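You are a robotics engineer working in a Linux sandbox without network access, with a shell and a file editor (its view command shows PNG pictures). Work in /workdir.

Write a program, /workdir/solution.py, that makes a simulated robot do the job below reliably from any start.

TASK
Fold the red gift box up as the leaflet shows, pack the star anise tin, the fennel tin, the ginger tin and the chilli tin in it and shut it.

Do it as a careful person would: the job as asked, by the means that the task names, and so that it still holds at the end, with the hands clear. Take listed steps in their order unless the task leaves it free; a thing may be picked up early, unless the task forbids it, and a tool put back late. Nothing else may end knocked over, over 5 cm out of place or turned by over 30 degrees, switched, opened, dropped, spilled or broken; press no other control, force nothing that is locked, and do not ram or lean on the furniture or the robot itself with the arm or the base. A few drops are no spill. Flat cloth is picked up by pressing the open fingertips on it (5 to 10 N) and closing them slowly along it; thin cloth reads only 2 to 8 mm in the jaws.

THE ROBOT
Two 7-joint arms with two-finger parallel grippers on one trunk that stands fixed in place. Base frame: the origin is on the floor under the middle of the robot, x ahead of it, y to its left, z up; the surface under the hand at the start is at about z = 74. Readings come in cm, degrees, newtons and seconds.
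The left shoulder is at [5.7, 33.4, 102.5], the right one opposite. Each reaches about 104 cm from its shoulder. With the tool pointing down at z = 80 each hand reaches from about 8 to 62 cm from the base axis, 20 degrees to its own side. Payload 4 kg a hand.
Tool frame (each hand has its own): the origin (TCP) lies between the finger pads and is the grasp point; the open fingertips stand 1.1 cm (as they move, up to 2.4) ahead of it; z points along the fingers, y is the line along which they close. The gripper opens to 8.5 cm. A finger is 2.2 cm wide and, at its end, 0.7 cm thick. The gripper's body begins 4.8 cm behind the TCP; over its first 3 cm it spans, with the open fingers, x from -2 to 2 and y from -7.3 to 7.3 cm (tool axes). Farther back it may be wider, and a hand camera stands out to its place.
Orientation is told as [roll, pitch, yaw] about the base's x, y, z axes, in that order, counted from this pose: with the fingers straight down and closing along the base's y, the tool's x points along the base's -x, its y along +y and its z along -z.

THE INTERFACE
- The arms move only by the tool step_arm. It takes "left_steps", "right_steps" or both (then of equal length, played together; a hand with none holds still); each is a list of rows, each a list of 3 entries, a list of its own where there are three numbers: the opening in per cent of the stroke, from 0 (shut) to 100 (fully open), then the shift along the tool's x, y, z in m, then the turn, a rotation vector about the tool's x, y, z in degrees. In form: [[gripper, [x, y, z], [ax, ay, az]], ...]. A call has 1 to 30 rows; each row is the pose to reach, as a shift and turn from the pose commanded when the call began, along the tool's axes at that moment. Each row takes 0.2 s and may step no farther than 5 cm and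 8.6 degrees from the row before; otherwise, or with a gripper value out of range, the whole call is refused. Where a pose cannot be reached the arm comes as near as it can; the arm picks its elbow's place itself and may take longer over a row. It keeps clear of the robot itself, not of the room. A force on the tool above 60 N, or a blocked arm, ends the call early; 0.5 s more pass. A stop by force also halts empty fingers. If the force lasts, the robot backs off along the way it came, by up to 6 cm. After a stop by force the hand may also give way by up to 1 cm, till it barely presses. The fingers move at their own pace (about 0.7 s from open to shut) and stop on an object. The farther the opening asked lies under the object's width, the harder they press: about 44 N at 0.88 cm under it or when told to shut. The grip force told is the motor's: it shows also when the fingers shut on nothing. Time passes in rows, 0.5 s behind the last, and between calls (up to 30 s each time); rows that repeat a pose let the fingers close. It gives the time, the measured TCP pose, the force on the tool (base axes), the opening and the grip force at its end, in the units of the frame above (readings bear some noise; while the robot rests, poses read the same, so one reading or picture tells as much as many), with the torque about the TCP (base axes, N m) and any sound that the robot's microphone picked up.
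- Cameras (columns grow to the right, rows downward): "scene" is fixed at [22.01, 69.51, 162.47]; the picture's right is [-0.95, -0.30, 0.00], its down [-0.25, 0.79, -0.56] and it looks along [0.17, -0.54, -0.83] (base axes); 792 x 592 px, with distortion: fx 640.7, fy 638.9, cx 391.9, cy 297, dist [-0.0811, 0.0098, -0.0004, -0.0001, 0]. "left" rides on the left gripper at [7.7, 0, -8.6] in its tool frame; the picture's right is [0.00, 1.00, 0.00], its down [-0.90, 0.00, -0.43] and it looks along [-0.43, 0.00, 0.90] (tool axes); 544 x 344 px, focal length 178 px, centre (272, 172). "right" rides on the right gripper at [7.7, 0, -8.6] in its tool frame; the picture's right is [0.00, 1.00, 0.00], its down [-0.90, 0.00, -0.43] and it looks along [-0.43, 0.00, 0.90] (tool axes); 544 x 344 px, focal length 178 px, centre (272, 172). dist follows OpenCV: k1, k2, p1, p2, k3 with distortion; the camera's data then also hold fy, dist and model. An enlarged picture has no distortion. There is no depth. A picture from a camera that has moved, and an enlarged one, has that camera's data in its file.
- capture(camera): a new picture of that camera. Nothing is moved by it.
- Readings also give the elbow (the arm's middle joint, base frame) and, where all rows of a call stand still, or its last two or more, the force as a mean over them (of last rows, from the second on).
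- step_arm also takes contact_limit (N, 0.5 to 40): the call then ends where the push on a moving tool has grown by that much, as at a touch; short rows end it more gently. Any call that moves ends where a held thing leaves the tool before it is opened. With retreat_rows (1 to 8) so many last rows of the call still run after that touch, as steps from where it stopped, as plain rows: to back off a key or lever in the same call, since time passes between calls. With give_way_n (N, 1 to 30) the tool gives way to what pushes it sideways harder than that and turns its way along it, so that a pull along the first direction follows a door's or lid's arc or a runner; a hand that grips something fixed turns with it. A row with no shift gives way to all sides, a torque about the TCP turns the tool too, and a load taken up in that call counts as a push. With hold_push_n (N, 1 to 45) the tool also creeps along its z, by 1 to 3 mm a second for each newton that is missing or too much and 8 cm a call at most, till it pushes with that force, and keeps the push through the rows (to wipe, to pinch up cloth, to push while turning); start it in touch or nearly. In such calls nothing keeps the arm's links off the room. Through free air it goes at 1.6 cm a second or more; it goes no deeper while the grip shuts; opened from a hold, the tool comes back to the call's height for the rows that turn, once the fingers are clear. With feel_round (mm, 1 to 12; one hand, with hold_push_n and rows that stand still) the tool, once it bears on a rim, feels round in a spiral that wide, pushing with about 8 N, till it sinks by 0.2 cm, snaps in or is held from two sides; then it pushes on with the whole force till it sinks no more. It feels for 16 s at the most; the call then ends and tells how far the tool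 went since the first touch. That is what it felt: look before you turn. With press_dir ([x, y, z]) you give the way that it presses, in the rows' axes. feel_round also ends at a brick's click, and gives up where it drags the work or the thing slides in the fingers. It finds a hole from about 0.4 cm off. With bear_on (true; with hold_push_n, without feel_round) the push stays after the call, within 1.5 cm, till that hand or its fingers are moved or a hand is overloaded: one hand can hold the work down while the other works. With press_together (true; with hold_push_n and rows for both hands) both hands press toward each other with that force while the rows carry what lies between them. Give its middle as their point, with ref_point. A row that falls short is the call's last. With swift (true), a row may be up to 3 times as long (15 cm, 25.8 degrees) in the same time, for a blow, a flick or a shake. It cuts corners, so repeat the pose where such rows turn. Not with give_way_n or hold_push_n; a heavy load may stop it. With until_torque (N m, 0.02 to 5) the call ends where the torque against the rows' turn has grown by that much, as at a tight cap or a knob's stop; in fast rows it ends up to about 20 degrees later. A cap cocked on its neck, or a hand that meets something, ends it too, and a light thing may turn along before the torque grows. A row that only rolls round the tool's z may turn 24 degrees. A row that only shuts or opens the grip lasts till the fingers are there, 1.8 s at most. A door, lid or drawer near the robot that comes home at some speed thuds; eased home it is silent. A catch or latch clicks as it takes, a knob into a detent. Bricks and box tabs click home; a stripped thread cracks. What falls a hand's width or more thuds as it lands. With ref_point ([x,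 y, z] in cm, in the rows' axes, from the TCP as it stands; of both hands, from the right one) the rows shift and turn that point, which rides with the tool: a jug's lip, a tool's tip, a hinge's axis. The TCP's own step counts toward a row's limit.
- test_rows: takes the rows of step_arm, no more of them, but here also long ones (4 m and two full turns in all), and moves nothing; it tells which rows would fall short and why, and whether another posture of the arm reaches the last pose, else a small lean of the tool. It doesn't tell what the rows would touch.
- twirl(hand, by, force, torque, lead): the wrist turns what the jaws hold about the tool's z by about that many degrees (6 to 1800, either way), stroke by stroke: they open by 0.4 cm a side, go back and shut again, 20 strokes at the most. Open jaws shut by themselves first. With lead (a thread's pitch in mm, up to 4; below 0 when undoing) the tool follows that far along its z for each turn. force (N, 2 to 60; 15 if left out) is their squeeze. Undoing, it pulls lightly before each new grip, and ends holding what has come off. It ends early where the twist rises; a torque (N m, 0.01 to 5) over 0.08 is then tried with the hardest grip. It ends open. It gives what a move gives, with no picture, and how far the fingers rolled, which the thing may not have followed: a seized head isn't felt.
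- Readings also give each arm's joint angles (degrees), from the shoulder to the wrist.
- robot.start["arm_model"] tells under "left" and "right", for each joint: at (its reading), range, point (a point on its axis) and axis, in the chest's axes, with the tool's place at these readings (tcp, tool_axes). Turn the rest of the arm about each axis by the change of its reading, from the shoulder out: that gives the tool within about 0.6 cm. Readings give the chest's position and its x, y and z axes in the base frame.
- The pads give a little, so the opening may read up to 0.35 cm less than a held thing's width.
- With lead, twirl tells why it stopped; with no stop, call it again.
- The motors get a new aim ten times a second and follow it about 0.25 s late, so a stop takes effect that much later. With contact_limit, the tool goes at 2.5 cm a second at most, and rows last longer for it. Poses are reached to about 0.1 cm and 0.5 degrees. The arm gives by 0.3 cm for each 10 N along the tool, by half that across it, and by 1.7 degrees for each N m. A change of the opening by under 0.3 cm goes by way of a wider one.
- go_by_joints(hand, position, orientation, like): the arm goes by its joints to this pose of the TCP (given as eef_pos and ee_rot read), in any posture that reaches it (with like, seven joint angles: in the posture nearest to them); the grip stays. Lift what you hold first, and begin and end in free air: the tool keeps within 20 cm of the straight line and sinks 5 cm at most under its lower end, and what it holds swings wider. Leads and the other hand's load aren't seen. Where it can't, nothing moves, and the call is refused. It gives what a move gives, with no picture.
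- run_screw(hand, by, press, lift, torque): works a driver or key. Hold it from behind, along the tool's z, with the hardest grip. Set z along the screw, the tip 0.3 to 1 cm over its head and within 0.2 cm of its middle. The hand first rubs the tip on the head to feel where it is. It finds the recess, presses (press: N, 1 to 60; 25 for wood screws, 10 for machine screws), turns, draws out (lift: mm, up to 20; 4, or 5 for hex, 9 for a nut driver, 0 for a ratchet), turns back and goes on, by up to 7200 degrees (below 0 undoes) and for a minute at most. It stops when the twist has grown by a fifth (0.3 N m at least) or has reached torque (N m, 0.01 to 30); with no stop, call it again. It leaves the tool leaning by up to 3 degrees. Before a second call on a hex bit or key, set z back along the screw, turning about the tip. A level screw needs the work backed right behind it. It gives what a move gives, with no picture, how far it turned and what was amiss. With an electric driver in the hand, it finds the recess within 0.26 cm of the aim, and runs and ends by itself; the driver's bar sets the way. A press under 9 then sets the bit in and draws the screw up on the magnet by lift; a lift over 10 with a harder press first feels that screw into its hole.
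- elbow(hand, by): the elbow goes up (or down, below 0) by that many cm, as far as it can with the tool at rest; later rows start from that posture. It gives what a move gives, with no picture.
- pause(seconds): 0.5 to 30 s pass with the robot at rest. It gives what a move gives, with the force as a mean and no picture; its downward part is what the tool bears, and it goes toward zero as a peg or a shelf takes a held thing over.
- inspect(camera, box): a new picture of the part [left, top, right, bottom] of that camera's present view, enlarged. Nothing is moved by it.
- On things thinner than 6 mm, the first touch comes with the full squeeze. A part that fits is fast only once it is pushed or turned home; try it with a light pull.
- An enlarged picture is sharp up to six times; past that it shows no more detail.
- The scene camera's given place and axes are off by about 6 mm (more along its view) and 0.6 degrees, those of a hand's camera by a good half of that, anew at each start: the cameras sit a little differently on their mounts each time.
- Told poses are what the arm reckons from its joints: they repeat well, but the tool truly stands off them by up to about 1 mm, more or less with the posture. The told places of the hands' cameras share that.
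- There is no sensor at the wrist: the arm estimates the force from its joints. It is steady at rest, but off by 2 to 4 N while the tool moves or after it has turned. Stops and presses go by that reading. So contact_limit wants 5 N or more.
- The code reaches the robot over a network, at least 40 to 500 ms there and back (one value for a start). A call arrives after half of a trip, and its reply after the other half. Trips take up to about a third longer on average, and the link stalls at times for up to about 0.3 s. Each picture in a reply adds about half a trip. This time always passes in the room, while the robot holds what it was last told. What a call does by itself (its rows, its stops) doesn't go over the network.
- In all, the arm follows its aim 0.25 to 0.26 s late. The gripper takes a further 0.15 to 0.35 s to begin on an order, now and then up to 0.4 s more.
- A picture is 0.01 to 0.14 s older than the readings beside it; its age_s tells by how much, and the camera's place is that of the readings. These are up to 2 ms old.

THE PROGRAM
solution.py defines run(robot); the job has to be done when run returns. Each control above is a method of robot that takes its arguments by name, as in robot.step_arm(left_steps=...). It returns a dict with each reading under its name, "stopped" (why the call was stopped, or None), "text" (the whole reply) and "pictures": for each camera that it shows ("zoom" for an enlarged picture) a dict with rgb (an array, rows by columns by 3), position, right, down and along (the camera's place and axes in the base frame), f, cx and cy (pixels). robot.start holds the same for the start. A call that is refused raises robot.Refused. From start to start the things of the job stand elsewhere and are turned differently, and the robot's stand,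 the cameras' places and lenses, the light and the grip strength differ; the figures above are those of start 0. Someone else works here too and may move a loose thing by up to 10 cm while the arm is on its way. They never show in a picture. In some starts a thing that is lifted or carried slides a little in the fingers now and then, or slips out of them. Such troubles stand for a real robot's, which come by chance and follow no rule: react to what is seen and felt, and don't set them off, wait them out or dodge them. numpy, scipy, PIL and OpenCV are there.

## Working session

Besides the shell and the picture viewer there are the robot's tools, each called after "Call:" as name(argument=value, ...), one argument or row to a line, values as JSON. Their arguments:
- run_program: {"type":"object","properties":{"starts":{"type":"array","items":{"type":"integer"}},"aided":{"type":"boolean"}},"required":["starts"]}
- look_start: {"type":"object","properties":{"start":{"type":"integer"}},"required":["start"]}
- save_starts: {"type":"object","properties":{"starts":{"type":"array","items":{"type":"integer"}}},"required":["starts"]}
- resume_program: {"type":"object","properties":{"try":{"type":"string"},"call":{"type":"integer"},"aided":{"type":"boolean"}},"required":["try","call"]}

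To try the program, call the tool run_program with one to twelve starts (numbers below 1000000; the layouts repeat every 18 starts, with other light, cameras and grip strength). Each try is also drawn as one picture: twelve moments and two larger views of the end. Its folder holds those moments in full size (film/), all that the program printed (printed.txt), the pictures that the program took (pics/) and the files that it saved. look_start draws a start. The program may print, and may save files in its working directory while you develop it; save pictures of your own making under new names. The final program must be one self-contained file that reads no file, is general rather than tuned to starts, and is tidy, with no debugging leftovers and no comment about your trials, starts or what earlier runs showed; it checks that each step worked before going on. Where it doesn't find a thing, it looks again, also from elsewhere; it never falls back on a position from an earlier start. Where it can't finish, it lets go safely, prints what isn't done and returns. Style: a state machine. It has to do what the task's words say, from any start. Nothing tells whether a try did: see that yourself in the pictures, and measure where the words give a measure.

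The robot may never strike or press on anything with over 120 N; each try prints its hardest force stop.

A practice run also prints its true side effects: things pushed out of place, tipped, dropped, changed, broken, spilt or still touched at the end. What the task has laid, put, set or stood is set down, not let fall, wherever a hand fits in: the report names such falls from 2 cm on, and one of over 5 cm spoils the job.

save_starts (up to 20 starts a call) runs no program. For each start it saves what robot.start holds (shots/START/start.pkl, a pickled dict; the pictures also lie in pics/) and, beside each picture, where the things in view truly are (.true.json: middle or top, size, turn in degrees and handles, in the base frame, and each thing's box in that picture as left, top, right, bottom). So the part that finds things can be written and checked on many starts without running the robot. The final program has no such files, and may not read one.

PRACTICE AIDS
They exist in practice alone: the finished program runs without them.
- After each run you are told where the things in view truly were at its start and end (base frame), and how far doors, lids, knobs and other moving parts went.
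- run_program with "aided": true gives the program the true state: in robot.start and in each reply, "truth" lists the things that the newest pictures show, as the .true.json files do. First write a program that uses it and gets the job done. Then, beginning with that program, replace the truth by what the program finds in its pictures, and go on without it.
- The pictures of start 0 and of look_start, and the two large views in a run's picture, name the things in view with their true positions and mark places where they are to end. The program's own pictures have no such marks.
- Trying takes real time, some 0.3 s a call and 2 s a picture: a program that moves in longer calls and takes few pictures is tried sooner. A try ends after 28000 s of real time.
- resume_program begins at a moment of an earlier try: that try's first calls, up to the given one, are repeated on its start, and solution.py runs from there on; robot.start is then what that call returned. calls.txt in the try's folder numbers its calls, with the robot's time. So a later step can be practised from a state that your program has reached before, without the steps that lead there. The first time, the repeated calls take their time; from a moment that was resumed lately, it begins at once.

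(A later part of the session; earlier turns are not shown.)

```bash
cd /workdir && cat src/1_model.py
```

```text
"""Fold the flat gift box, pack the four spice tins into it and shut it.

The program is a state machine. After every step it looks at the box with both
hand cameras, fits a hinged model of the card to the pictures, and takes the
first step of the leaflet that is not done yet; a step that failed is thus
simply taken again.

Lengths are in cm, angles in degrees and forces in N. In the box frame u points
to the right, v from the front wall to the back wall and w up.
"""
import re
from collections import Counter, namedtuple
from enum import Enum
from itertools import islice, product
from operator import itemgetter

import cv2
import numpy as np
from scipy.optimize import linear_sum_assignment
from scipy.spatial.distance import cdist
from scipy.spatial.transform import Rotation

TABLE = 74.0
MAST = np.array([-6.4, 0.0])     # the robot's own mast, between its arms
HANDS = ("left", "right")
OTHER = {"left": "right", "right": "left"}
SIGN = {"left": -1, "right": 1, "front": -1, "back": 1}
U, V, UP = np.eye(3)
first_item = itemgetter(0)


class Trouble(Exception):
    """A step did not go as it should."""


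def require(condition, complaint):
    if not condition:
        raise Trouble(complaint)


# ---------------------------------------------------------------- geometry

def unit(vector):
    return np.asarray(vector, float) / np.linalg.norm(vector)


def turn(axis, angle):
    """The rotation matrix for an angle about an axis."""
    return cv2.Rodrigues(unit(axis) * np.radians(angle))[0]


def rotvec(matrix):
    return np.degrees(Rotation.from_matrix(matrix).as_rotvec())


def from_rotvec(vector):
    return cv2.Rodrigues(np.radians(vector))[0]


def swing(start, toward, angle):
    """The direction that lies by an angle from one unit vector toward another."""
    return start * np.cos(np.radians(angle)) + toward * np.sin(np.radians(angle))


def wrap(angle):
    return (angle + 180) % 360 - 180


def span(first, last, step):
    """Even values from first to last, no more than a step apart."""
    return np.linspace(first, last, 2 + int(abs(last - first) / step))


def tool_axes(along, camera):
    """Tool axes with the fingers along one direction and the camera toward another."""
    z = unit(along)
    x = unit(camera - z * (camera @ z))
    return np.stack([x, np.cross(z, x), z], 1)


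def leaning(toward, angle, camera):
    """Axes of a downward tool whose wrist leans toward a level direction."""
    return turn(np.cross(UP, toward), angle) @ tool_axes(-UP, camera)


# ------------------------------------------------------------- the gripper

STROKE = 8.5
HALF_FINGER = 1.1
CAMERA_PLACE = np.array([7.7, 0, -8.6])
# The corners of the shut fingers' end, from the middle between the fingertips.
TIP_CORNERS = np.array([(a * HALF_FINGER, b * y, z) for a in (-1, 1) for b in (-1, 1)
                        for y, z in ((0.75, 0), (1.3, -0.6))])


def tip_ahead(opening):
    """How far the fingertips stand ahead of the TCP."""
    return np.interp(opening, np.linspace(0, STROKE, 9),
                     [2.40, 2.42, 2.39, 2.32, 2.20, 2.02, 1.78, 1.48, 1.09])


class Pose(namedtuple("Pose", "place axes opening")):
    """The TCP's place, the tool's axes (as columns) and the opening of the fingers."""

    @classmethod
    def at_tip(cls, tip, axes, opening=0.0):
        return cls(tip - axes[:, 2] * tip_ahead(opening), axes, opening)

    def tip(self):
        return self.place + self.axes[:, 2] * tip_ahead(self.opening)

    def shifted(self, shift):
        return self._replace(place=self.place + shift)

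    def backed(self, distance):
        return self.shifted(-self.axes[:, 2] * distance)

    def opened(self, opening):
        return self._replace(opening=opening)

    def balls(self):
        """Centres and radii of balls that fill the fingers, links, camera and wrist."""
        half, tip = self.opening / 2, tip_ahead(self.opening)
        balls = [(0, 0, -6.8, 2), (0, 0, -11.3, 3.8), (5.8, 0, -15.3, 2.2)]
        balls += [(0, 0, -z, 4.7) for z in range(16, 33, 4)]
        for s in (-1, 1):
            balls += [(7.6, s * 0.6, -9.8, 2.3), (5.8, s * 2.6, -15.3, 2.2), (-4, s, -10, 1.8)]
            for z, radius in ((0.45, 0.45), (1.3, 0.65), (2.3, 0.65), (3.3, 0.65), (4.4, 0.85)):
                balls += [(x, s * (half + radius), tip - z, radius) for x in (-0.6, 0.6)]
            knuckle = (5.5 + half / 6, tip - 8.8 - half / 4)
            for y, z in np.linspace((half + 2.4, tip - 5), knuckle, 4):
                balls.append((0, s * y, z, 0.9))
            for y, z in np.linspace((half + 0.9, tip - 5.2), (2.8, -7), 4):
                balls += [(x, s * y, z, 0.9) for x in (-1.2, 1.2)]
        balls = np.array(balls)
        return balls[:, :3] @ self.axes.T + self.place, balls[:, 3]


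def join(*sets):
    """Several sets of balls as one."""
    return [np.concatenate(part) for part in zip(*sets)]


def gap(balls, others):
    """The least distance between two sets of balls."""
    return (cdist(balls[0], others[0]) - balls[1][:, None] - others[1]).min()


# ----------------------------------------------------------------- the box

CARD = 0.3
WALL = 6.09          # height of the walls
HALF_DEPTH = 6.15    # v of the back wall's hinge
EAR_HINGE = 10.0     # u of the ears' hinges, and of the middle of a finished side wall
EAR = 5.62
SIDE_HINGE = 10.32
SIDE_END = 23.0
WING_HINGE = 9.2
LID = 11.98

Panel = namedtuple("Panel", "parent hinge axis outline")


def cut_blank():
    """The panels of the flat blank, each after the one that it hangs on."""
    def panel(parent, hinge, outline):
        hinge = np.array([*hinge, CARD / 2])
        outline = np.array(outline, np.float32)
        if cv2.contourArea(outline, oriented=True) < 0:
            outline = outline[::-1]
        return Panel(parent, hinge, np.cross(hinge, UP),
                     np.c_[outline, np.full(len(outline), CARD / 2)])

    def both_sides(half):
        return half + [(-u, v) for u, v in half[::-1]]

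    panels = {
        "base": panel(None, (0, 0), both_sides([(10.3, -6.15), (10.3, 6.15)])),
        "front": panel("base", (0, -6.15), both_sides(
            [(10, -6.15), (10, -12.24), (1.1, -12.24), (0.95, -11.7), (0.5, -11.25)])),
        "back": panel("base", (0, 6.15), both_sides([(10, 6.15), (10, 12.24)])),
        "lid": panel("back", (0, 12.24), both_sides([(9.2, 12.24), (9.2, 24.22)])),
        "tuck": panel("lid", (0, 24.22), both_sides(
            [(8.7, 24.22), (8.7, 27.3), (8.4, 28.4), (7.5, 29.3), (6.4, 29.6)])),
    }
    ear = [(10, 6.45), (15.2, 6.45), (15.62, 6.9), (15.62, 10.4), (13.2, 11.75), (10, 11.95)]
    wing = [(9.2, 12.5), (10.6, 12.8), (11.9, 13.8), (13.2, 15.6), (14.33, 17.6), (14.33, 21.7),
            (9.2, 23.5)]
    for side in HANDS:
        for name, parent, outline in (
                ("front ear", "front", [(u, -v) for u, v in ear]),
                ("back ear", "back", ear),
                ("outer", "base", [(10.32, -6.25), (16.43, -6.25), (16.43, 6.25), (10.32, 6.25)]),
                ("top", side + " outer", [(16.43, -5.88), (17.1, -5.85), (17.1, 5.85), (16.43, 5.88)]),
                ("inner", side + " top", [(17.1, -5.85), (23, -5.55), (23, 5.55), (17.1, 5.85)]),
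                ("wing", "lid", wing)):
            outline = [(SIGN[side] * u, v) for u, v in outline]
            panels[f"{side} {name}"] = panel(parent, (outline[0][0], 0), outline)
    return panels


def dot_panel(outline):
    """Points all over a panel."""
    edges = [np.linspace(a, b, 2 + int(np.linalg.norm(b - a)))
             for a, b in zip(outline, np.roll(outline, -1, 0))]
    middle = outline.mean(0)
    return np.vstack([middle + (np.vstack(edges) - middle) * f for f in (1, 0.65, 0.3)])


PANELS = cut_blank()
HINGES = [name for name in PANELS if name != "base"]
DOTS = {name: dot_panel(panel.outline) for name, panel in PANELS.items()}


class Box(dict):
    """Where the box stands (x, y, z, yaw) and how far each panel is folded."""

    @classmethod
    def flat(cls, x, y, yaw):
        return cls(dict.fromkeys(HINGES, 0.0), x=x, y=y, z=TABLE, yaw=yaw)

    def but(self, changes):
        return Box({name: float(value) for name, value in {**self, **changes}.items()})

    @property
    def origin(self):
        return np.array([self["x"], self["y"], self["z"]])

    @property
    def axes(self):
        return turn(UP, self["yaw"])

    def point(self, local):
        return self.origin + self.axes @ local

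    def local(self, point):
        return (point - self.origin) @ self.axes

    def pose(self, tip, axes, opening=0.0):
        """The hand's pose for a fingertip place and tool axes in the box frame."""
        return Pose.at_tip(self.point(tip), self.axes @ axes, opening)

    def frames(self):
        """For each panel, the rotation and shift from the flat blank into the room."""
        frames = {"base": (self.axes, self.origin)}
        for name in HINGES:
            panel = PANELS[name]
            axes, shift = frames[panel.parent]
            folded = axes @ turn(panel.axis, self[name])
            frames[name] = folded, shift + (axes - folded) @ panel.hinge
        return frames

    def dots(self):
        return np.vstack([DOTS[name] @ axes.T + shift
                          for name, (axes, shift) in self.frames().items()])


class Flap(namedtuple("Flap", "hinge flat inward")):
    """A hinge in the box frame: a point on it, the flap's way at 0 and at 90 degrees."""

    def along(self, angle):
        return swing(self.flat, self.inward, angle)

    def normal(self, angle):
        return self.along(angle + 90)

    def point(self, angle, radius, inside=-CARD / 2):
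        """A point at some distance from the hinge; by default, on the outer face."""
        return self.hinge + self.along(angle) * radius + self.normal(angle) * inside


def wall_flap(end, u=0.0):
    return Flap(np.array([u, SIGN[end] * HALF_DEPTH, CARD / 2]), SIGN[end] * V, UP)


def ear_flap(side, end, wall_angle, height=0.0):
    wall = wall_flap(end, SIGN[side] * EAR_HINGE)
    return Flap(wall.point(wall_angle, height, 0), SIGN[side] * U, wall.normal(wall_angle))


def lid_flap(back_angle, u=0.0):
    back = wall_flap("back", u)
    return Flap(back.point(back_angle, WALL, 0), back.along(back_angle), back.normal(back_angle))


def tuck_flap(lid, lid_angle):
    return Flap(lid.point(lid_angle, LID, 0), lid.along(lid_angle), lid.normal(lid_angle))


# ---------------------------------------------------------------- the tins

TIN_RADIUS, TIN_HEIGHT = 2.3, 3.2
TIN_COLOURS = {"star anise": (70, 44, 28), "fennel": (52, 76, 47),
               "ginger": (130, 104, 40), "chilli": (122, 65, 38)}
TIN_SLOTS = ((-3.3, 3.0), (3.3, 3.0), (-3.3, -2.3), (3.3, -2.3))


class Tin(namedtuple("Tin", "middle axis colour")):
    """A tin; its axis points from its bottom to its lid."""

    def dots(self):
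        axes = tool_axes(self.axis, U + V + UP)
        rings = [swing(U, V, angle) * radius + UP * height for angle in range(0, 360, 18)
                 for radius, height in ((1, 1.4), (2.1, 1.4), (2.1, 0.5), (2.1, -0.5), (2.1, -1.4))]
        return self.middle + rings @ axes.T

    def distance(self, point):
        return np.linalg.norm((self.middle - point)[:2])
```

```bash
cd /workdir && cat src/2_hands.py src/3_eyes.py
```

```text
# --------------------------------------------------------- moving the hands

class Arm:
    """The kinematics of one arm."""

    def __init__(self, start, hand):
        model = start["arm_model"][hand]
        chest, axes = np.array(start["chest position"]), np.array(start["chest axes"])
        self.sign = -SIGN[hand]
        self.zero = np.array(model["at"])
        self.low, self.high = np.array(model["range"]).T
        self.points = np.array(model["point"]) @ axes + chest
        self.joint_axes = np.array(model["axis"]) @ axes
        self.tcp = np.array(model["tcp"]) @ axes + chest
        self.tool = from_rotvec(rotvec((np.array(model["tool_axes"]) @ axes).T))

    def forward(self, joints):
        """The tool's pose, and the joints' places and axes."""
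        rotation, shift, points, axes = np.eye(3), np.zeros(3), [], []
        for point, axis, angle in zip(self.points, self.joint_axes, joints - self.zero):
            points.append(rotation @ point + shift)
            axes.append(rotation @ axis)
            rotation = rotation @ turn(axis, angle)
            shift = points[-1] - rotation @ point
        return Pose(rotation @ self.tcp + shift, rotation @ self.tool, 0), np.array(points), np.array(axes)

    def posture(self, pose):
        """The joint angles for a pose, with the elbow up."""
        wrist = pose.backed(np.linalg.norm(self.tcp - self.points[5])).place - self.points[0]
        bearing = np.degrees(np.arctan2(wrist[1], wrist[0]))
        heading = np.degrees(np.arctan2(pose.axes[1, 0] + pose.axes[0, 1],
                                        pose.axes[0, 0] - pose.axes[1, 1]))
        joints = np.array([-self.sign * bearing, 35, 0, 95, 0, 50, self.sign * (bearing - heading)])
        weights = np.array([1, 1, 0.15, 1, 1, 1, 1])
        for _ in range(60):
            now, points, axes = self.forward(joints)
            error = np.r_[(pose.place - now.place) / 30, np.radians(rotvec(pose.axes @ now.axes.T))]
            if np.linalg.norm(error) < 1e-3:
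                break
            slope = np.vstack([np.cross(axes, now.place - points).T / 30, axes.T]) * weights
            change = weights * (slope.T @ np.linalg.solve(slope @ slope.T + 1e-3 * np.eye(6), error))
            joints += np.degrees(change) * min(1, 0.4 / np.abs(change).max())
        return wrap(joints)

    def ease(self, pose):
        """Rates how far the joints stay from their ends at a pose, and the links from the mast."""
        joints = self.posture(pose)
        reached, points, _ = self.forward(joints)
        margins = np.r_[joints - self.low, self.high - joints,
                        3 * (np.linalg.norm(points[:, :2] - MAST, axis=1) - 15)]
        return margins.min() - 10 * np.linalg.norm(reached.place - pose.place)

    def balls(self, pose):
        """Balls along the arm's links, from its foot to the wrist."""
        points = self.forward(self.posture(pose))[1]
        centres = np.linspace(points[:-1], points[1:], 5).reshape(-1, 3)
        return centres, np.full(len(centres), 5.0)


class Hands:
    """Moves both hands along poses and keeps track of where they were sent."""

    def __init__(self, robot):
        self.robot = robot
        self.reading = robot.start
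        self.arms = {hand: Arm(robot.start, hand) for hand in HANDS}
        self.aim = {hand: self.measured(hand) for hand in HANDS}
        self.clicks = 0

    def measured(self, hand):
        axes = Rotation.from_euler("xyz", self.reading[hand + "_ee_rot"], degrees=True).as_matrix()
        return Pose(np.array(self.reading[hand + "_eef_pos"]), axes * [-1, 1, -1], self.width(hand))

    def width(self, hand):
        return self.reading[hand + "_grip_width"]

    def force(self, hand):
        return np.array(self.reading[hand + "_force"])

    def squeeze(self, hand):
        return self.reading[hand + "_grip_force"]

    def joints(self, hand):
        return np.array(self.reading[hand + "_joint angles"])

    def resync(self, hand):
        self.aim[hand] = self.measured(hand).opened(self.aim[hand].opening)

    def send(self, paths, **options):
        """Play up to 30 poses of each hand in one call."""
        for hand, path in paths.items():
            start = self.aim[hand]
            options[hand + "_steps"] = [
                [float(np.clip(100 * pose.opening / STROKE, 0, 100)),
                 ((pose.place - start.place) @ start.axes / 100).tolist(),
                 rotvec(start.axes.T @ pose.axes).tolist()] for pose in path]
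        self.reading = self.robot.step_arm(**options)
        self.clicks += "".join(re.findall("heard:.*", self.reading["text"])).count("click")
        for hand, path in paths.items():
            self.aim[hand] = path[-1]

    def play(self, paths, carrying=False):
        """Play poses row by row, going on after harmless interruptions."""
        while any(paths.values()):
            self.send({hand: path[:30] for hand, path in paths.items()})
            stop, done = self.reading["stopped"], 30
            short = re.search(r"out of reach.*?row (\d+).*short by ([\d.]+) cm and ([\d.]+)",
                              self.reading["text"])
            if stop or short:
                row = short or re.search(r"row (\d+)", stop)
                done = int(row[1]) if row else done
                for hand, path in paths.items():
                    self.aim[hand] = path[:done][-1]
                    self.resync(hand)
                require(not stop or ("left the tool" in stop and not carrying), stop)
                require(not short or (float(short[2]) < 1.5 and float(short[3]) < 10),
                        "a pose is out of reach")
            paths = {hand: path[done:] for hand, path in paths.items()}

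    def rows(self, hand, poses, step=4.0, turning=8.0):
        """Poses with more between them, so that no row is too long."""
        rows, last = [], self.aim[hand]
        for pose in poses:
            shift, twist = pose.place - last.place, rotvec(last.axes.T @ pose.axes)
            count = 1 + int(max(np.linalg.norm(shift) / step, np.linalg.norm(twist) / turning))
            rows += [Pose(last.place + shift * f, last.axes @ from_rotvec(twist * f),
                          last.opening + (pose.opening - last.opening) * f)
                     for f in np.arange(1, count + 1) / count]
            last = pose
        return rows

    def move(self, hand, *poses, step=4.0, turning=8.0, rest=0, carrying=False):
        rows = self.rows(hand, poses, step, turning)
        self.play({hand: rows + rows[-1:] * rest}, carrying)

    def grip(self, hand, opening):
        """Open or shut the fingers and return the width at which they end."""
        if opening != self.aim[hand].opening:
            self.move(hand, self.aim[hand].opened(opening))
        return self.width(hand)

    def press(self, hand, force, keep=False, shifts=()):
        """Press straight down, also during some shifts; with keep, till the hand is moved again."""
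        pose = self.aim[hand]
        self.send({hand: [pose] * 5 + [pose.shifted(shift) for shift in shifts]},
                  hold_push_n=force, bear_on=keep, press_dir=(-UP @ pose.axes).tolist())
        self.resync(hand)
        require(not self.reading["stopped"], self.reading["stopped"])

    def touch(self, hand, pose, force):
        """Go gently toward a pose and tell whether something was met on the way."""
        self.send({hand: self.rows(hand, [pose], step=0.4)}, contact_limit=force)
        if self.reading["stopped"]:
            self.resync(hand)
        return bool(self.reading["stopped"])

    def by_joints(self, hand, pose):
        """Go to a pose in free air, taking the posture with the elbow up."""
        arm = self.arms[hand]
        angles = Rotation.from_matrix(pose.axes * [-1, 1, -1]).as_euler("xyz", degrees=True)
        self.reading = self.robot.go_by_joints(
            hand=hand, position=pose.place.tolist(), orientation=angles.tolist(),
            like=np.clip(arm.posture(pose), arm.low, arm.high).tolist())
        self.resync(hand)

    def route(self, hand, goal, things, later):
        """Poses that lead to the goal clear of the things and of the other hand.

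        The wrist turns the way round that leaves it free to go on to a later pose.
        """
        arm, start = self.arms[hand], self.aim[hand]
        posture, roll = arm.posture(goal), arm.posture(later)[6]
        posture[6] = roll + wrap(posture[6] - roll)
        postures = np.linspace(self.joints(hand), posture, 13)
        turns = [start.axes] + [arm.forward(q)[0].axes for q in postures[1:-1]] + [goal.axes]
        things = join(things, self.aim[OTHER[hand]].balls())
        wanted = min(2.5, gap(start.balls(), things) - 0.3, gap(goal.balls(), things) - 0.3)
        top = max(start.place[2], goal.place[2])
        ends = [(start.place, goal.place)]
        ends += [(np.r_[start.place[:2], z], np.r_[goal.place[:2], z]) for z in (top, top + 6, top + 12)]
        ends += [(end, end) for back, out, place in product((8, 0), (0, 12), ends[1])
                 for end in [place + (-back, arm.sign * out, 0)]]
        rated = []
        for first, last in ends:
            way = [Pose(place, axes, start.opening)
                   for place, axes in zip(np.linspace(first, last, len(turns)), turns)] + [goal]
            rows = self.rows(hand, way, step=3)
            lack = max(wanted - min(gap(pose.balls(), things) for pose in rows), 0)
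            lack += 5 * (first is not start.place and min(map(arm.ease, way[:-1:4])) < -8)
            if lack == 0:
                return rows
            rated.append((lack, rows))
        lack, rows = min(rated, key=first_item)
        require(lack < 2.2, f"there is no free way for the {hand} hand")
        return rows

    def travel(self, hand, goal, things, later=None):
        """Go to a pose through free air."""
        self.play({hand: self.route(hand, goal, things, later or goal)})
        self.resync(hand)


# ------------------------------------------------------------------ seeing

PLACE = ("x", "y", "yaw")
FOLD_LIMITS = {"front": 97, "back": 97, "lid": 95}
BACKGROUND, CUT_EDGE, FIRST_FACE = 0, 1, 2


def sample(image, pixels):
    """The image's values at a 2-D array of pixel positions."""
    return cv2.remap(image, pixels.astype(np.float32), None, cv2.INTER_LINEAR)


class View:
    """A picture from a hand camera; the mount holds that camera's error in place and turn."""

    def __init__(self, picture, mount, blockers):
        self.mount = mount
        self.told_place = np.array(picture["position"], float)
        self.told_axes = np.array([picture[key] for key in ("right", "down", "along")], float).T
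        self.focal = picture["f"]
        self.centre = np.array([picture["cx"], picture["cy"]]) - 0.5
        self.rgb = cv2.GaussianBlur(np.asarray(picture["rgb"], np.float32), (0, 0), 0.6) + 4
        self.paleness = np.minimum(self.rgb[..., 1] / self.rgb[..., 0], 0.95)
        self.red = np.clip((0.8 - self.paleness) / 0.18, 0, 1)
        self.clear = self.unblocked(*blockers)

    def camera(self):
        return (self.told_place + self.told_axes @ self.mount[:3],
                self.told_axes @ from_rotvec(self.mount[3:]))

    def project(self, points):
        """The pixel positions and depths of points in the room."""
        place, axes = self.camera()
        local = (points - place) @ axes
        return self.centre + self.focal * local[..., :2] / np.maximum(local[..., 2:], 0.1), local[..., 2]

    def unblocked(self, centres, radii):
        """1 where no part of a hand stands in the picture, else 0."""
        height, width = self.red.shape
        pixels = np.stack(np.meshgrid(np.arange(2, width, 4), np.arange(2, height, 4)), -1)
        rays = np.dstack([pixels - self.centre, np.full(pixels.shape[:2], self.focal)])
        rays /= np.linalg.norm(rays, axis=2, keepdims=True)
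        local = (centres - self.told_place) @ self.told_axes
        tangent = (local ** 2).sum(1) - (radii + 0.55) ** 2
        hit = (rays @ local[tangent > 0].T > np.sqrt(tangent[tangent > 0])).any(2)
        return cv2.resize((~hit).astype(np.float32), (width, height), interpolation=cv2.INTER_NEAREST)

    def faces(self, frames):
        """For each panel, +1 if the camera sees its inner face, else -1."""
        place = self.camera()[0]
        return {name: 1 if (place - shift) @ axes[:, 2] > CARD / 2 else -1
                for name, (axes, shift) in frames.items()}

    def draw(self, box, stride=1):
        """What each pixel would show: the background, a cut edge or the face of a panel."""
        labels = np.zeros(self.red[::stride, ::stride].shape, np.uint8)
        nearness = np.zeros(labels.shape, np.float32)
        frames = box.frames()
        for label, (name, face) in enumerate(self.faces(frames).items(), FIRST_FACE):
            axes, shift = frames[name]
            outline = PANELS[name].outline + np.array([[face * UP], [-face * UP]]) * CARD / 2
            corners, depths = self.project(outline @ axes.T + shift)
            corners /= stride
            low = np.maximum(corners.min((0, 1)), 0).astype(int)
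            high = np.minimum(corners.max((0, 1)) + 2, labels.shape[::-1]).astype(int)
            if depths.min() < 1 or (high <= low).any():
                continue
            patch = np.zeros((high - low)[::-1], np.uint8)
            fine = np.round((corners - low) * 16).astype(np.int32)
            cv2.fillConvexPoly(patch, cv2.convexHull(fine.reshape(-1, 2)), CUT_EDGE, shift=4)
            cv2.fillPoly(patch, fine[:1], label, shift=4)
            plane = np.linalg.lstsq(np.c_[corners[0] - low, np.ones(len(depths[0]))],
                                    1 / depths[0], rcond=None)[0]
            near = np.add.outer(np.arange(len(patch)) * plane[1] + plane[2],
                                np.arange(len(patch.T)) * plane[0])
            near = near.clip(1 / depths[0].max(), 1 / depths[0].min())
            window = np.s_[low[1]:high[1], low[0]:high[0]]
            front = (patch > 0) & (near > nearness[window])
            np.copyto(labels[window], patch, where=front)
            np.copyto(nearness[window], near, where=front)
        return labels

    def misfit(self, box, stride=2):
        """Grows where red and model disagree, and where a face is unevenly shaded."""
        clear = self.clear[::stride, ::stride] > 0
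        labels = self.draw(box, stride)[clear]
        red = self.red[::stride, ::stride][clear]
        face = labels >= FIRST_FACE
        shade = np.log(self.rgb[::stride, ::stride, 1][clear][face])
        labels, weight = labels[face], red[face]
        mean = np.bincount(labels, shade * weight) / (np.bincount(labels, weight) + 1e-6)
        return np.abs(red - face).sum() + weight @ np.minimum(np.abs(shade - mean[labels]), 0.4)

    def missing(self, box):
        """The number of pixels that should be red and are not, and of all that should be."""
        face = (self.draw(box) >= FIRST_FACE) * self.clear
        face = cv2.erode(face, np.ones((5, 5)))
        return np.array([(face * (self.red < 0.2)).sum(), face.sum()])

    def edges(self, box, reach):
        """Pairs points on the model's outlines with the nearby end of the red in the picture.

        Gives a function for the pixel distances of the pairs, and the number of points tried.
        """
        frames = box.frames()
        faces = np.array(list(self.faces(frames).values()))[RIM.panel, None]
        points = RIM.point + faces * UP * CARD / 2

        def pixels_of(frames, points, panel):
            axes, shifts = (np.array(part)[panel] for part in zip(*frames.values()))
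            return self.project(np.einsum("nij,nj->ni", axes, points) + shifts)[0]

        pixels = pixels_of(frames, points, RIM.panel)
        along = pixels_of(frames, points + 0.05 * RIM.along, RIM.panel) - pixels
        outward = faces * along[:, ::-1] * [-1, 1] / (np.linalg.norm(along, axis=1)[:, None] + 1e-9)
        steps = np.arange(-reach - 3, reach + 4.0)
        lines = pixels[:, None] + steps[:, None] * outward[:, None]
        labels = cv2.remap(self.draw(box), lines.astype(np.float32), None, cv2.INTER_NEAREST)
        tried = ((labels[:, reach + 1] == RIM.panel + FIRST_FACE) & (labels[:, reach + 5] < FIRST_FACE)
                 & (sample(self.clear, lines).min(1) > 0.99))

        rise = np.maximum(np.gradient(sample(self.paleness, lines), axis=1), 0)
        merit = rise * np.roll(sample(self.red, lines), 3, 1) * np.exp(-(steps / reach) ** 2)
        peak = merit[:, 3:-3].argmax(1)[:, None] + np.arange(1, 6)
        rise = np.take_along_axis(rise, peak, 1)
        found = tried & (merit[:, 3:-3].max(1) > 0.02) & (rise.sum(1) > 0.15)
        weights = rise[found] ** 2
        offsets = (weights * steps[peak[found]]).sum(1) / weights.sum(1)

        def distances(frames):
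            moved = pixels_of(frames, points[found], RIM.panel[found]) - pixels[found]
            return (moved * outward[found]).sum(1) - offsets

        return distances, tried.sum()

    def from_above(self, image, grid):
        """The image laid onto a level grid of points, and where that grid is in view."""
        pixels = self.project(grid)[0]
        return sample(image, pixels), sample(self.clear, pixels) > 0.99


def trace_rim():
    """Points along all panels' outlines, with their panel's number and the outline's direction."""
    entries = []
    for number, panel in enumerate(PANELS.values()):
        for a, b in zip(panel.outline, np.roll(panel.outline, -1, 0)):
            entries += [(number, point, unit(b - a))
                        for point in np.linspace(a, b, 1 + int(np.linalg.norm(b - a) / 0.35))[1:-1]]
    return namedtuple("Rim", "panel point along")(*map(np.array, zip(*entries)))


RIM = trace_rim()


def level_grid(low, high, z, pitch):
    x, y = np.meshgrid(*(np.arange(a, b, pitch) for a, b in zip(low, high)), indexing="ij")
    return np.dstack([x, y, np.full(x.shape, z)])


def find_blank(views):
    """The flat blank's rough pose, from its shape among the red patches on the table."""
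    grid = level_grid((-20, -80), (110, 100), TABLE + CARD, 1)
    votes = sum((2 * red - 1) * seen for red, seen in (view.from_above(view.red, grid) for view in views))
    votes = np.clip(votes, -1, 1).astype(np.float32)
    rated = []
    for yaw in range(-180, 180, 4):
        shape = np.zeros((73, 73), np.float32)
        for panel in PANELS.values():
            outline = (panel.outline @ turn(UP, yaw).T)[:, 1::-1] + 36
            cv2.fillPoly(shape, [np.round(outline).astype(np.int32)], 1)
        pattern = 2 * shape - cv2.dilate(shape, np.ones((7, 7)))
        score = cv2.filter2D(votes, -1, pattern / np.abs(pattern).sum())
        x, y, _ = grid.reshape(-1, 3)[score.argmax()]
        rated.append((score.max(), x, y, yaw))
    score, *place = max(rated)
    return Box.flat(*place) if score > 0.5 else None


def scan(views, box, ranges):
    """Try out values for one quantity after the other and keep what fits the pictures best."""
    def misfit(guess):
        return sum(view.misfit(guess) for view in views)

    least = misfit(box)
    for name, changes in ranges:
        start = box
        for change in changes:
            guess = start.but({name: start[name] + change})
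            if name in PLACE or -60 < guess[name] < FOLD_LIMITS.get(name, 135):
                value = misfit(guess)
                if value < least - 8:
                    least, box = value, guess
    return least, box


def refine(views, box, spreads, mounts=(), reaches=(9, 6, 4, 3, 3)):
    """Fit the outlines to the pictures; also gives the share of them that was found in place.

    Spreads tell how far each quantity may be off. The mounts listed are corrected as well.
    """
    names = list(spreads)
    spread = np.r_[[spreads[name] for name in names], [0.3, 0.3, 0.4, 0.4, 0.4, 0.4] * len(mounts)]
    prior = np.r_[[box[name] for name in names], np.zeros(6 * len(mounts))]
    values = np.concatenate([prior[:len(names)], *mounts])

    def adopt(values):
        for mount, part in zip(mounts, values[len(names):].reshape(-1, 6)):
            mount[:] = part
        return box.but(dict(zip(names, values)))

    def distances(values, matches):
        frames = adopt(values).frames()
        return np.concatenate([match(frames) for match in matches])

    for reach in reaches:
        matches, tried = zip(*(view.edges(adopt(values), reach) for view in views))
        error = distances(values, matches)
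        slope = np.stack([distances(values + step, matches) - error
                          for step in np.eye(len(values)) * 0.01], 1) / 0.01
        change = np.zeros(len(values))
        for scale in (reach, reach / 2, reach / 4, reach / 4):
            weighted = slope.T * 0.1 / (1 + ((error + slope @ change) / scale) ** 2)
            change = np.linalg.solve(weighted @ slope + np.diag(spread ** -2),
                                     (prior - values) / spread ** 2 - weighted @ error)
        values = values + change
    share = (np.abs(distances(values, matches)) < 1.5).sum() / max(sum(tried), 50)
    return adopt(values), share


def match_print(views, box):
    """The angle of a nearly shut lid at which both cameras see its print in the same place."""
    grid = level_grid((-8.5, 14), (8.5, 23.5), 0, 0.1)
    rated = []
    for angle in np.arange(55, 97, 0.5):
        axes, shift = box.but({"back": 90, "lid": angle}).frames()["lid"]
        prints, seen = zip(*(view.from_above(view.paleness, grid @ axes.T + shift) for view in views))
        seen = np.all(seen, 0)
        rated.append((np.corrcoef(np.array(prints)[:, seen])[0, 1] if seen.mean() > 0.3 else 0, angle))
    likeness, angle = max(rated)
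    return angle if likeness > 0.5 else None


class Chart:
    """A view laid onto a level grid, in which outlines can be looked for."""

    PITCH = 0.15

    def __init__(self, view, grid):
        rgb, seen = view.from_above(view.rgb, grid)
        self.seen = cv2.erode(seen.astype(np.float32), np.ones((5, 5)), borderValue=0)
        self.colour = cv2.blur(rgb, (17, 17))
        dx, dy = (cv2.Sobel(np.log(rgb + 15), -1, *order) / 8 for order in ((0, 1), (1, 0)))
        xx, xy, yy = (cv2.GaussianBlur((a * b).sum(2), (0, 0), 0.8)
                      for a, b in ((dx, dx), (dx, dy), (dy, dy)))
        self.edges = np.array([yy - xx, -2 * xy]) * self.seen / (xx + yy + 0.04 ** 2)

    def match(self, strokes):
        """For each place, how well the edges round it follow the strokes (pairs of offsets)."""
        score, weight = np.zeros((2, *self.seen.shape), np.float32)
        for start, end in strokes:
            c, s = unit(end - start)[:2].astype(np.float32)
            shift = np.round(-(start + end)[:2] / 2 / self.PITCH).astype(int)
            score += np.roll(self.edges[0] * (c * c - s * s) + self.edges[1] * (2 * c * s), shift, (0, 1))
            weight += np.roll(self.seen, shift, (0, 1))
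        return cv2.GaussianBlur(score / np.maximum(weight, 0.8 * len(strokes)), (0, 0), 0.7)


def arc(middle, start, toward, angles):
    """Strokes along the rim of a tin."""
    points = [middle + swing(start, toward, angle) * (TIN_RADIUS - 0.05) for angle in angles]
    return list(zip(points, points[1:]))


def peaks(score, grid, least):
    """The spots where a score tops a limit, the highest first and well apart."""
    while score.max() > least:
        spot = np.unravel_index(score.argmax(), score.shape)
        yield spot
        score = score * (np.linalg.norm(grid - grid[spot], axis=2) > 4)


def find_tins(views, middle, reach):
    """The tins that stand within a square round a place."""
    grid = level_grid(middle[:2] - reach - 3, middle[:2] + reach + 3, TABLE + CARD + TIN_HEIGHT, Chart.PITCH)
    charts = [Chart(view, grid) for view in views]
    scores = np.array([chart.match(arc(0, U, V, range(0, 361, 9))) for chart in charts])
    return [Tin(grid[spot] - UP * TIN_HEIGHT / 2, UP, charts[scores.argmax(0)[spot]].colour[spot])
            for spot in peaks(scores.max(0), grid, 0.7)]


def find_fallen_tin(views, middle, reach, colour):
    """A tin of some colour that lies on its side within a square round a place, or None."""
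    grid = level_grid(middle[:2] - reach, middle[:2] + reach, TABLE + 3, 0.4)
    likeness = 0
    for view in views:
        rgb, seen = view.from_above(view.rgb, grid)
        unlike = (np.diff(np.log((rgb + 1) / colour)) ** 2).sum(2)
        likeness += cv2.blur(seen * np.exp(-unlike / 0.25 ** 2), (7, 7)) / len(views)
    rated = [(0.5, None)]
    for spot in islice(peaks(likeness, grid, 0.1), 6):
        patch = level_grid(grid[spot][:2] - 7, grid[spot][:2] + 7, TABLE + TIN_RADIUS + CARD / 2, Chart.PITCH)
        charts = [Chart(view, patch) for view in views]
        for heading in range(0, 360, 8):
            axis, score = swing(U, V, heading), 0
            rims = [stroke for along in (-1.55, 0.6, 1.6)
                    for stroke in arc(axis * along, UP, np.cross(UP, axis), range(-60, 61, 12))]
            for view, chart in zip(views, charts):
                sight = view.camera()[0] - grid[spot]
                flank = unit(np.cross(sight, axis)) * (TIN_RADIUS - 0.05)
                strokes = np.array(rims + [(s * flank + axis * along, s * flank + axis * (along + 0.3))
                                           for s in (-1, 1) for along in np.arange(-1.35, 1.2, 0.3)])
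                score += chart.match(strokes - strokes[..., 2:] * sight / sight[2]) / len(views)
            rated.append((score.max(), Tin(patch.reshape(-1, 3)[score.argmax()], axis, colour)))
    return max(rated, key=first_item)[1]
```

```bash
cd /workdir && cat src/4_work.py src/6_job.py
```

```text
# ------------------------------------------- keeping track of the workplace

FACING = -90.0       # the yaw at which the front wall faces the robot
WORK_AREA = np.array([58, -12, TABLE])


def side_hinges(side):
    return [f"{side} {name}" for name in ("outer", "top", "inner", "front ear", "back ear")]


class Bench:
    """What is known of the box and the tins, and the looks and moves that all steps share."""

    def __init__(self, robot):
        self.robot = robot
        self.hands = Hands(robot)
        self.mounts = {hand: np.zeros(6) for hand in HANDS}
        self.box = None
        self.expected = {}      # what the present step is meant to change in the box
        self.locked = set()     # the side walls whose tabs are home
        self.loose_tins = []    # the tins seen outside the box
        self.boxed_tins = []    # the tins seen in it
        self.packed = {}        # the slot of each tin that was set down in the box
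        self.tray_spots = []    # where the tins stood at first
        self.far_limit = None   # the table is known to be free up to this x

    def things(self, but=None):
        """Balls round the box and the tins."""
        things = [self.box, *self.loose_tins, *self.boxed_tins]
        dots = np.vstack([np.zeros((0, 3))] + [thing.dots() for thing in things if thing and thing is not but])
        return dots, np.full(len(dots), 0.2)

    def travel(self, hand, pose, later=None):
        self.hands.travel(hand, pose, self.things(), later)

    def view(self, hand, points=None):
        """A new picture from a hand, enlarged round the points if some are given."""
        pose = self.hands.measured(hand)
        if points is None:
            picture = self.robot.capture(camera=hand)["pictures"][hand]
        else:
            x, y, z = ((points - pose.place) @ pose.axes - CAMERA_PLACE).T
            depth = np.maximum(0.9 * z - 0.43 * x, 1)
            pixels = (178 * np.array([y, -0.9 * x - 0.43 * z]) / depth).T + (272, 172)
            low = np.clip(pixels.min(0) - 14, 0, (480, 300))
            high = np.clip(pixels.max(0) + 14, low + 40, (544, 344))
            picture = self.robot.inspect(
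                camera=hand, box=[int(value) for value in (*low, *high)])["pictures"]["zoom"]
        return View(picture, self.mounts[hand], join(*(self.hands.measured(each).balls() for each in HANDS)))

    def station(self, hand, box, roll=0):
        """The pose beside the box from which a hand looks at it."""
        out = -SIGN[hand] * V
        axes = leaning(out - 0.3 * U, 31, turn(UP, SIGN[hand] * (roll - 7) - 15) @ -U)
        return Pose(np.array([np.clip(box["x"] - 3, 36, 44), box["y"], TABLE + 25]) + 19 * out, axes, 0.0)

    def settle_at(self, hand, pose):
        """Go to a pose in free air and bring the elbow back up if it has wandered."""
        self.travel(hand, pose)
        if np.abs(self.hands.joints(hand) - self.hands.arms[hand].posture(pose)).max() > 15:
            self.hands.by_joints(hand, pose)

    def stand_back(self, roll=0):
        for hand in sorted(HANDS, key=lambda each: -self.hands.aim[each].place[2]):
            self.settle_at(hand, self.station(hand, self.box, roll))

    def overview(self, hand, x, y):
        """A picture from high over a place on the table."""
        self.settle_at(hand, Pose(np.array([x, y, TABLE + 32]), leaning(-U, 4, -U - SIGN[hand] * V / 2), 0.0))
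        return self.view(hand)

    def survey(self):
        """Find the blank, and measure on it how the cameras sit on their mounts."""
        self.box = None
        for x, y in ((42, 36), (50, 44), (36, 26)):
            views = [self.overview("left", x, y), self.overview("right", x, -0.8 * y)]
            box = find_blank(views)
            if box:
                break
        require(box, "the blank is not to be seen")
        self.box = box
        for roll in (170, 85, 0):
            self.stand_back(roll)
            views += [self.view(hand, box.dots()) for hand in HANDS]
        self.box, share = refine(views, box, {"x": 3, "y": 3, "yaw": 6, "z": 0.03},
                                 list(self.mounts.values()), (12, 9, 6, 4, 3, 3))
        require(share > 0.75 and all(self.agrees([view], self.box) for view in views),
                "the pictures of the blank do not agree")
        for _ in self.tin_searches():
            if len(self.loose_tins) >= len(TIN_COLOURS):
                break
        require(self.loose_tins, "no tin is to be seen")
        self.tray_spots = [tin.middle for tin in self.loose_tins]
        self.far_limit = self.box.dots()[:, 0].max() - 2

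    def tin_searches(self):
        """Look for the loose tins from one place after the other, yielding each picture."""
        for place in (("right", 42, -28), ("right", 42, -8), ("right", 36, -42), ("left", 42, 30)):
            view = self.overview(*place)
            self.note_tins([view], WORK_AREA, 45)
            yield view

    def note_tins(self, views, middle, reach):
        """Bring the list of loose tins up to date for a square round a place."""
        def in_sight(tin):
            return (np.abs(tin.middle - middle)[:2].max() < reach
                    and any(view.from_above(view.red, tin.dots()[None])[1].all() for view in views))

        found = [tin for tin in find_tins(views, middle, reach) if not self.in_box(tin)]
        self.loose_tins = found + [tin for tin in self.loose_tins if not in_sight(tin)
                                   and all(tin.distance(other.middle) > 4 for other in found)]

    def in_box(self, tin):
        return (np.abs(self.box.local(tin.middle)[:2]) < (EAR_HINGE, HALF_DEPTH)).all()

    def on_slot(self, tin, slot, within=1.2):
        return tin.distance(self.box.point((*slot, 0))) < within

    def agrees(self, views, box):
        """Whether red is seen where the model has it; tins and print cover some of the card."""
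        missing, total = sum(view.missing(box) for view in views)
        return missing <= total * (0.25 if len(self.locked) == 2 else 0.025) + 60

    def fit(self, views, widely):
        """The box that fits the pictures best, and whether it fits them well."""
        fixed = [name for side in self.locked for name in side_hinges(side)]
        changed = [name for name in HINGES if name not in fixed and (widely or name in self.expected)]
        near = [(name, (-2, -1.2, -0.6, 0.6, 1.2, 2)) for name in PLACE]
        far = [(name, range(-12, 13)) for name in "xyxy"] + [("yaw", range(-36, 37, 3))]
        coarse = [(name, range(-133, 134, 7)) for name in changed]
        fine = [(name, range(-12, 13, 3)) for name in changed]

        def finish(guess):
            box = scan(views, guess, coarse + fine)[1]
            folded = [name for name in HINGES if name not in fixed and abs(box[name]) > 2]
            box, share = refine(views, box, {"x": 2, "y": 2, "yaw": 5, **dict.fromkeys(folded + changed, 6)})
            return sum(view.misfit(box, 1) for view in views), box, share

        guesses = [self.box.but(self.expected), self.box][:1 + bool(self.expected)]
        shifted = min((scan(views, guess, far * 2 + coarse + near + fine if widely else near)
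                       for guess in guesses), key=first_item)[1]
        _, box, share = min(map(finish, [shifted, guesses[0]][:1 + (shifted != guesses[0])]), key=first_item)
        if box["lid"] > 60:
            box = box.but({"back": 90, "lid": match_print(views, box) or box["back"] + box["lid"] - 90})
        return box, share > 0.5 and self.agrees(views, box)

    def look(self):
        """Step back and measure the box; if that fails, search wider and from other angles."""
        for roll, widely in ((0, False), (0, True), (60, True), (170, True)):
            self.stand_back(roll)
            dots = None if widely else np.vstack([self.box.dots(), self.box.but(self.expected).dots()])
            views = [self.view(hand, dots) for hand in HANDS]
            box, good = self.fit(views, widely)
            if good:
                break
        require(good, "the box cannot be made out")
        self.box, self.expected = box, {}
        if len(self.locked) == 2 and box["lid"] < 15:
            self.boxed_tins = [tin for tin in find_tins(views, box.origin, 10) if self.in_box(tin)]
            self.packed = {name: slot for name, slot in self.packed.items()
                           if any(self.on_slot(tin, slot) for tin in self.boxed_tins)}

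    def approach(self, *moves):
        """Bring the hands to poses near the box and make sure that it is still in its place."""
        for move in moves:
            self.travel(*move)
        views = [self.view(hand) for hand in HANDS]
        box = refine(views, self.box, {"x": 0.5, "y": 0.5, "yaw": 2}, reaches=(8, 5, 3))[0]
        require(self.agrees(views, self.box) and np.linalg.norm(box.origin - self.box.origin) < 0.4,
                "the box is no longer where it was")

    def hold(self, hand, pose, force):
        """Hold the box down with the shut fingers."""
        self.hands.move(hand, pose.shifted(UP * 1.0), step=2)
        self.hands.press(hand, force, keep=True)
        height = self.hands.measured(hand).place[2] - pose.place[2]
        require(abs(height) < 1 and self.hands.force(hand)[2] > force / 2, "the box is not held")

    def pinch(self, hand, what):
        require(0.12 < self.hands.grip(hand, 0.0) < 0.6, f"the fingers missed {what}")

    def let_go(self):
        """Release what the fingers hold and draw the hands back from the box."""
        for hand in HANDS:
            try:
                pose = self.hands.measured(hand)
                if 0.1 < pose.opening < 7:
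                    self.hands.grip(hand, pose.opening + 1.2)
                self.hands.resync(hand)
                if pose.tip()[2] < TABLE + 20:
                    lifted = self.hands.aim[hand].shifted(UP * 2.5)
                    self.hands.move(hand, lifted, lifted.backed(7).opened(max(lifted.opening, 1)), step=1.5)
            except (Trouble, self.robot.Refused) as trouble:
                print(f"The {hand} hand could not draw back: {trouble}")


# -------------------------------------------------------- the state machine

class State(Enum):
    SURVEY = "find the blank and the tins"
    LOOK = "see how the box stands"
    FRONT_EDGE = "lift the front wall"
    FRONT_WALL = "crease the front wall"
    SLIDE = "slide the box to x {:.0f}, y {:.0f}"
    HANDLE = "lift a back ear"
    BACK_WALL = "raise the back wall"
    EAR = "fold the {} {} ear in"
    SIDE_WALL = "fold and lock the {} side wall"
    WING = "fold the {} lid wing"
    TUCK = "crease the tuck flap"
    TIN = "pack the {} tin"
    LID = "shut the lid"
    PRESS = "press the lid home"
    DONE = "done"


class Job(Folder):
    """Alternates between a step and a look that tells which step is due next."""

    ATTEMPTS = 5

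    def __init__(self, robot):
        super().__init__(robot)
        self.actions = {
            State.SURVEY: self.survey,
            State.LOOK: self.look,
            State.FRONT_EDGE: self.lift_front_wall,
            State.FRONT_WALL: self.crease_front_wall,
            State.SLIDE: self.slide,
            State.HANDLE: self.lift_back_ear,
            State.BACK_WALL: self.raise_back_wall,
            State.EAR: self.fold_ear,
            State.SIDE_WALL: self.fold_side_wall,
            State.WING: self.fold_wing,
            State.TUCK: self.crease_tuck,
            State.TIN: self.pack_tin,
            State.LID: self.shut_lid,
            State.PRESS: self.press_lid,
        }
        self.attempts = Counter()

    def at_place(self, x, y, steps):
        """The steps, led by a slide if the box is not at the place that they need."""
        off = np.hypot(self.box["x"] - x, self.box["y"] - y) > 2.5 or abs(wrap(self.box["yaw"] - FACING)) > 5
        return [(State.SLIDE, round(x), round(y))] + steps if steps and off else steps

    def steps_due(self):
        """What is left to do, in order, as states with their arguments."""
        if self.far_limit is None:
            return [(State.SURVEY,)]
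        box = self.box
        sides = [side for side in ("right", "left") if side not in self.locked]
        front = [(State.FRONT_EDGE,)] * (box["front"] < 36)
        front += [(State.FRONT_WALL,)] * (box["front"] < 76 and box["back"] < 10)
        back = [(State.HANDLE,)] * (box["left back ear"] < 30) + [(State.BACK_WALL,)]
        walls = [(State.EAR, side, end) for side in sides[::-1] for end in ("front", "back")
                 if box[f"{side} {end} ear"] < 74]
        walls += [(State.SIDE_WALL, side) for side in sides]
        rest = [(State.WING, side) for side in HANDS if box[side + " wing"] < 80]
        rest += [(State.TUCK,)] * (box["tuck"] < 30)
        rest += [(State.TIN, name) for name in TIN_COLOURS if name not in self.packed]
        rest += [(State.LID,)] * (box["lid"] < 68) + [(State.PRESS,)] * (box["lid"] < 87)

        # The box is folded well clear of the tins, and packed near them.
        tins_y = max(spot[1] for spot in self.tray_spots)
        fold_y = np.clip(tins_y + 34, 28.5, 31)
        pack_y = np.clip(tins_y + 20, 16, 18)
        return (front
                + self.at_place(np.clip(self.far_limit - 29.6, 31, 40), fold_y, back * (box["back"] < 45))
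                + self.at_place(43, fold_y, walls) + self.at_place(44, pack_y, rest))

    def run(self):
        state, *arguments = self.steps_due()[0]
        while state is not State.DONE:
            title = state.value.format(*arguments)
            self.attempts[title] += 1
            if self.attempts[title] > self.ATTEMPTS:
                left = [step.value.format(*more) for step, *more in self.steps_due()]
                print(f"Giving up: could not {title}. Not done: {'; '.join(left)}.")
                return
            try:
                self.actions[state](*arguments)
            except (Trouble, self.robot.Refused) as trouble:
                print(f"Trying to {title}: {trouble}")
                self.let_go()
                state, arguments = state if state is State.SURVEY else State.LOOK, ()
                continue
            if state in (State.SURVEY, State.LOOK):
                del self.attempts[title]
                state, *arguments = (self.steps_due() or [(State.DONE,)])[0]
            else:
                state, arguments = State.LOOK, ()
        print("The box is folded, packed and shut.")


def run(robot):
    Job(robot).run()
```

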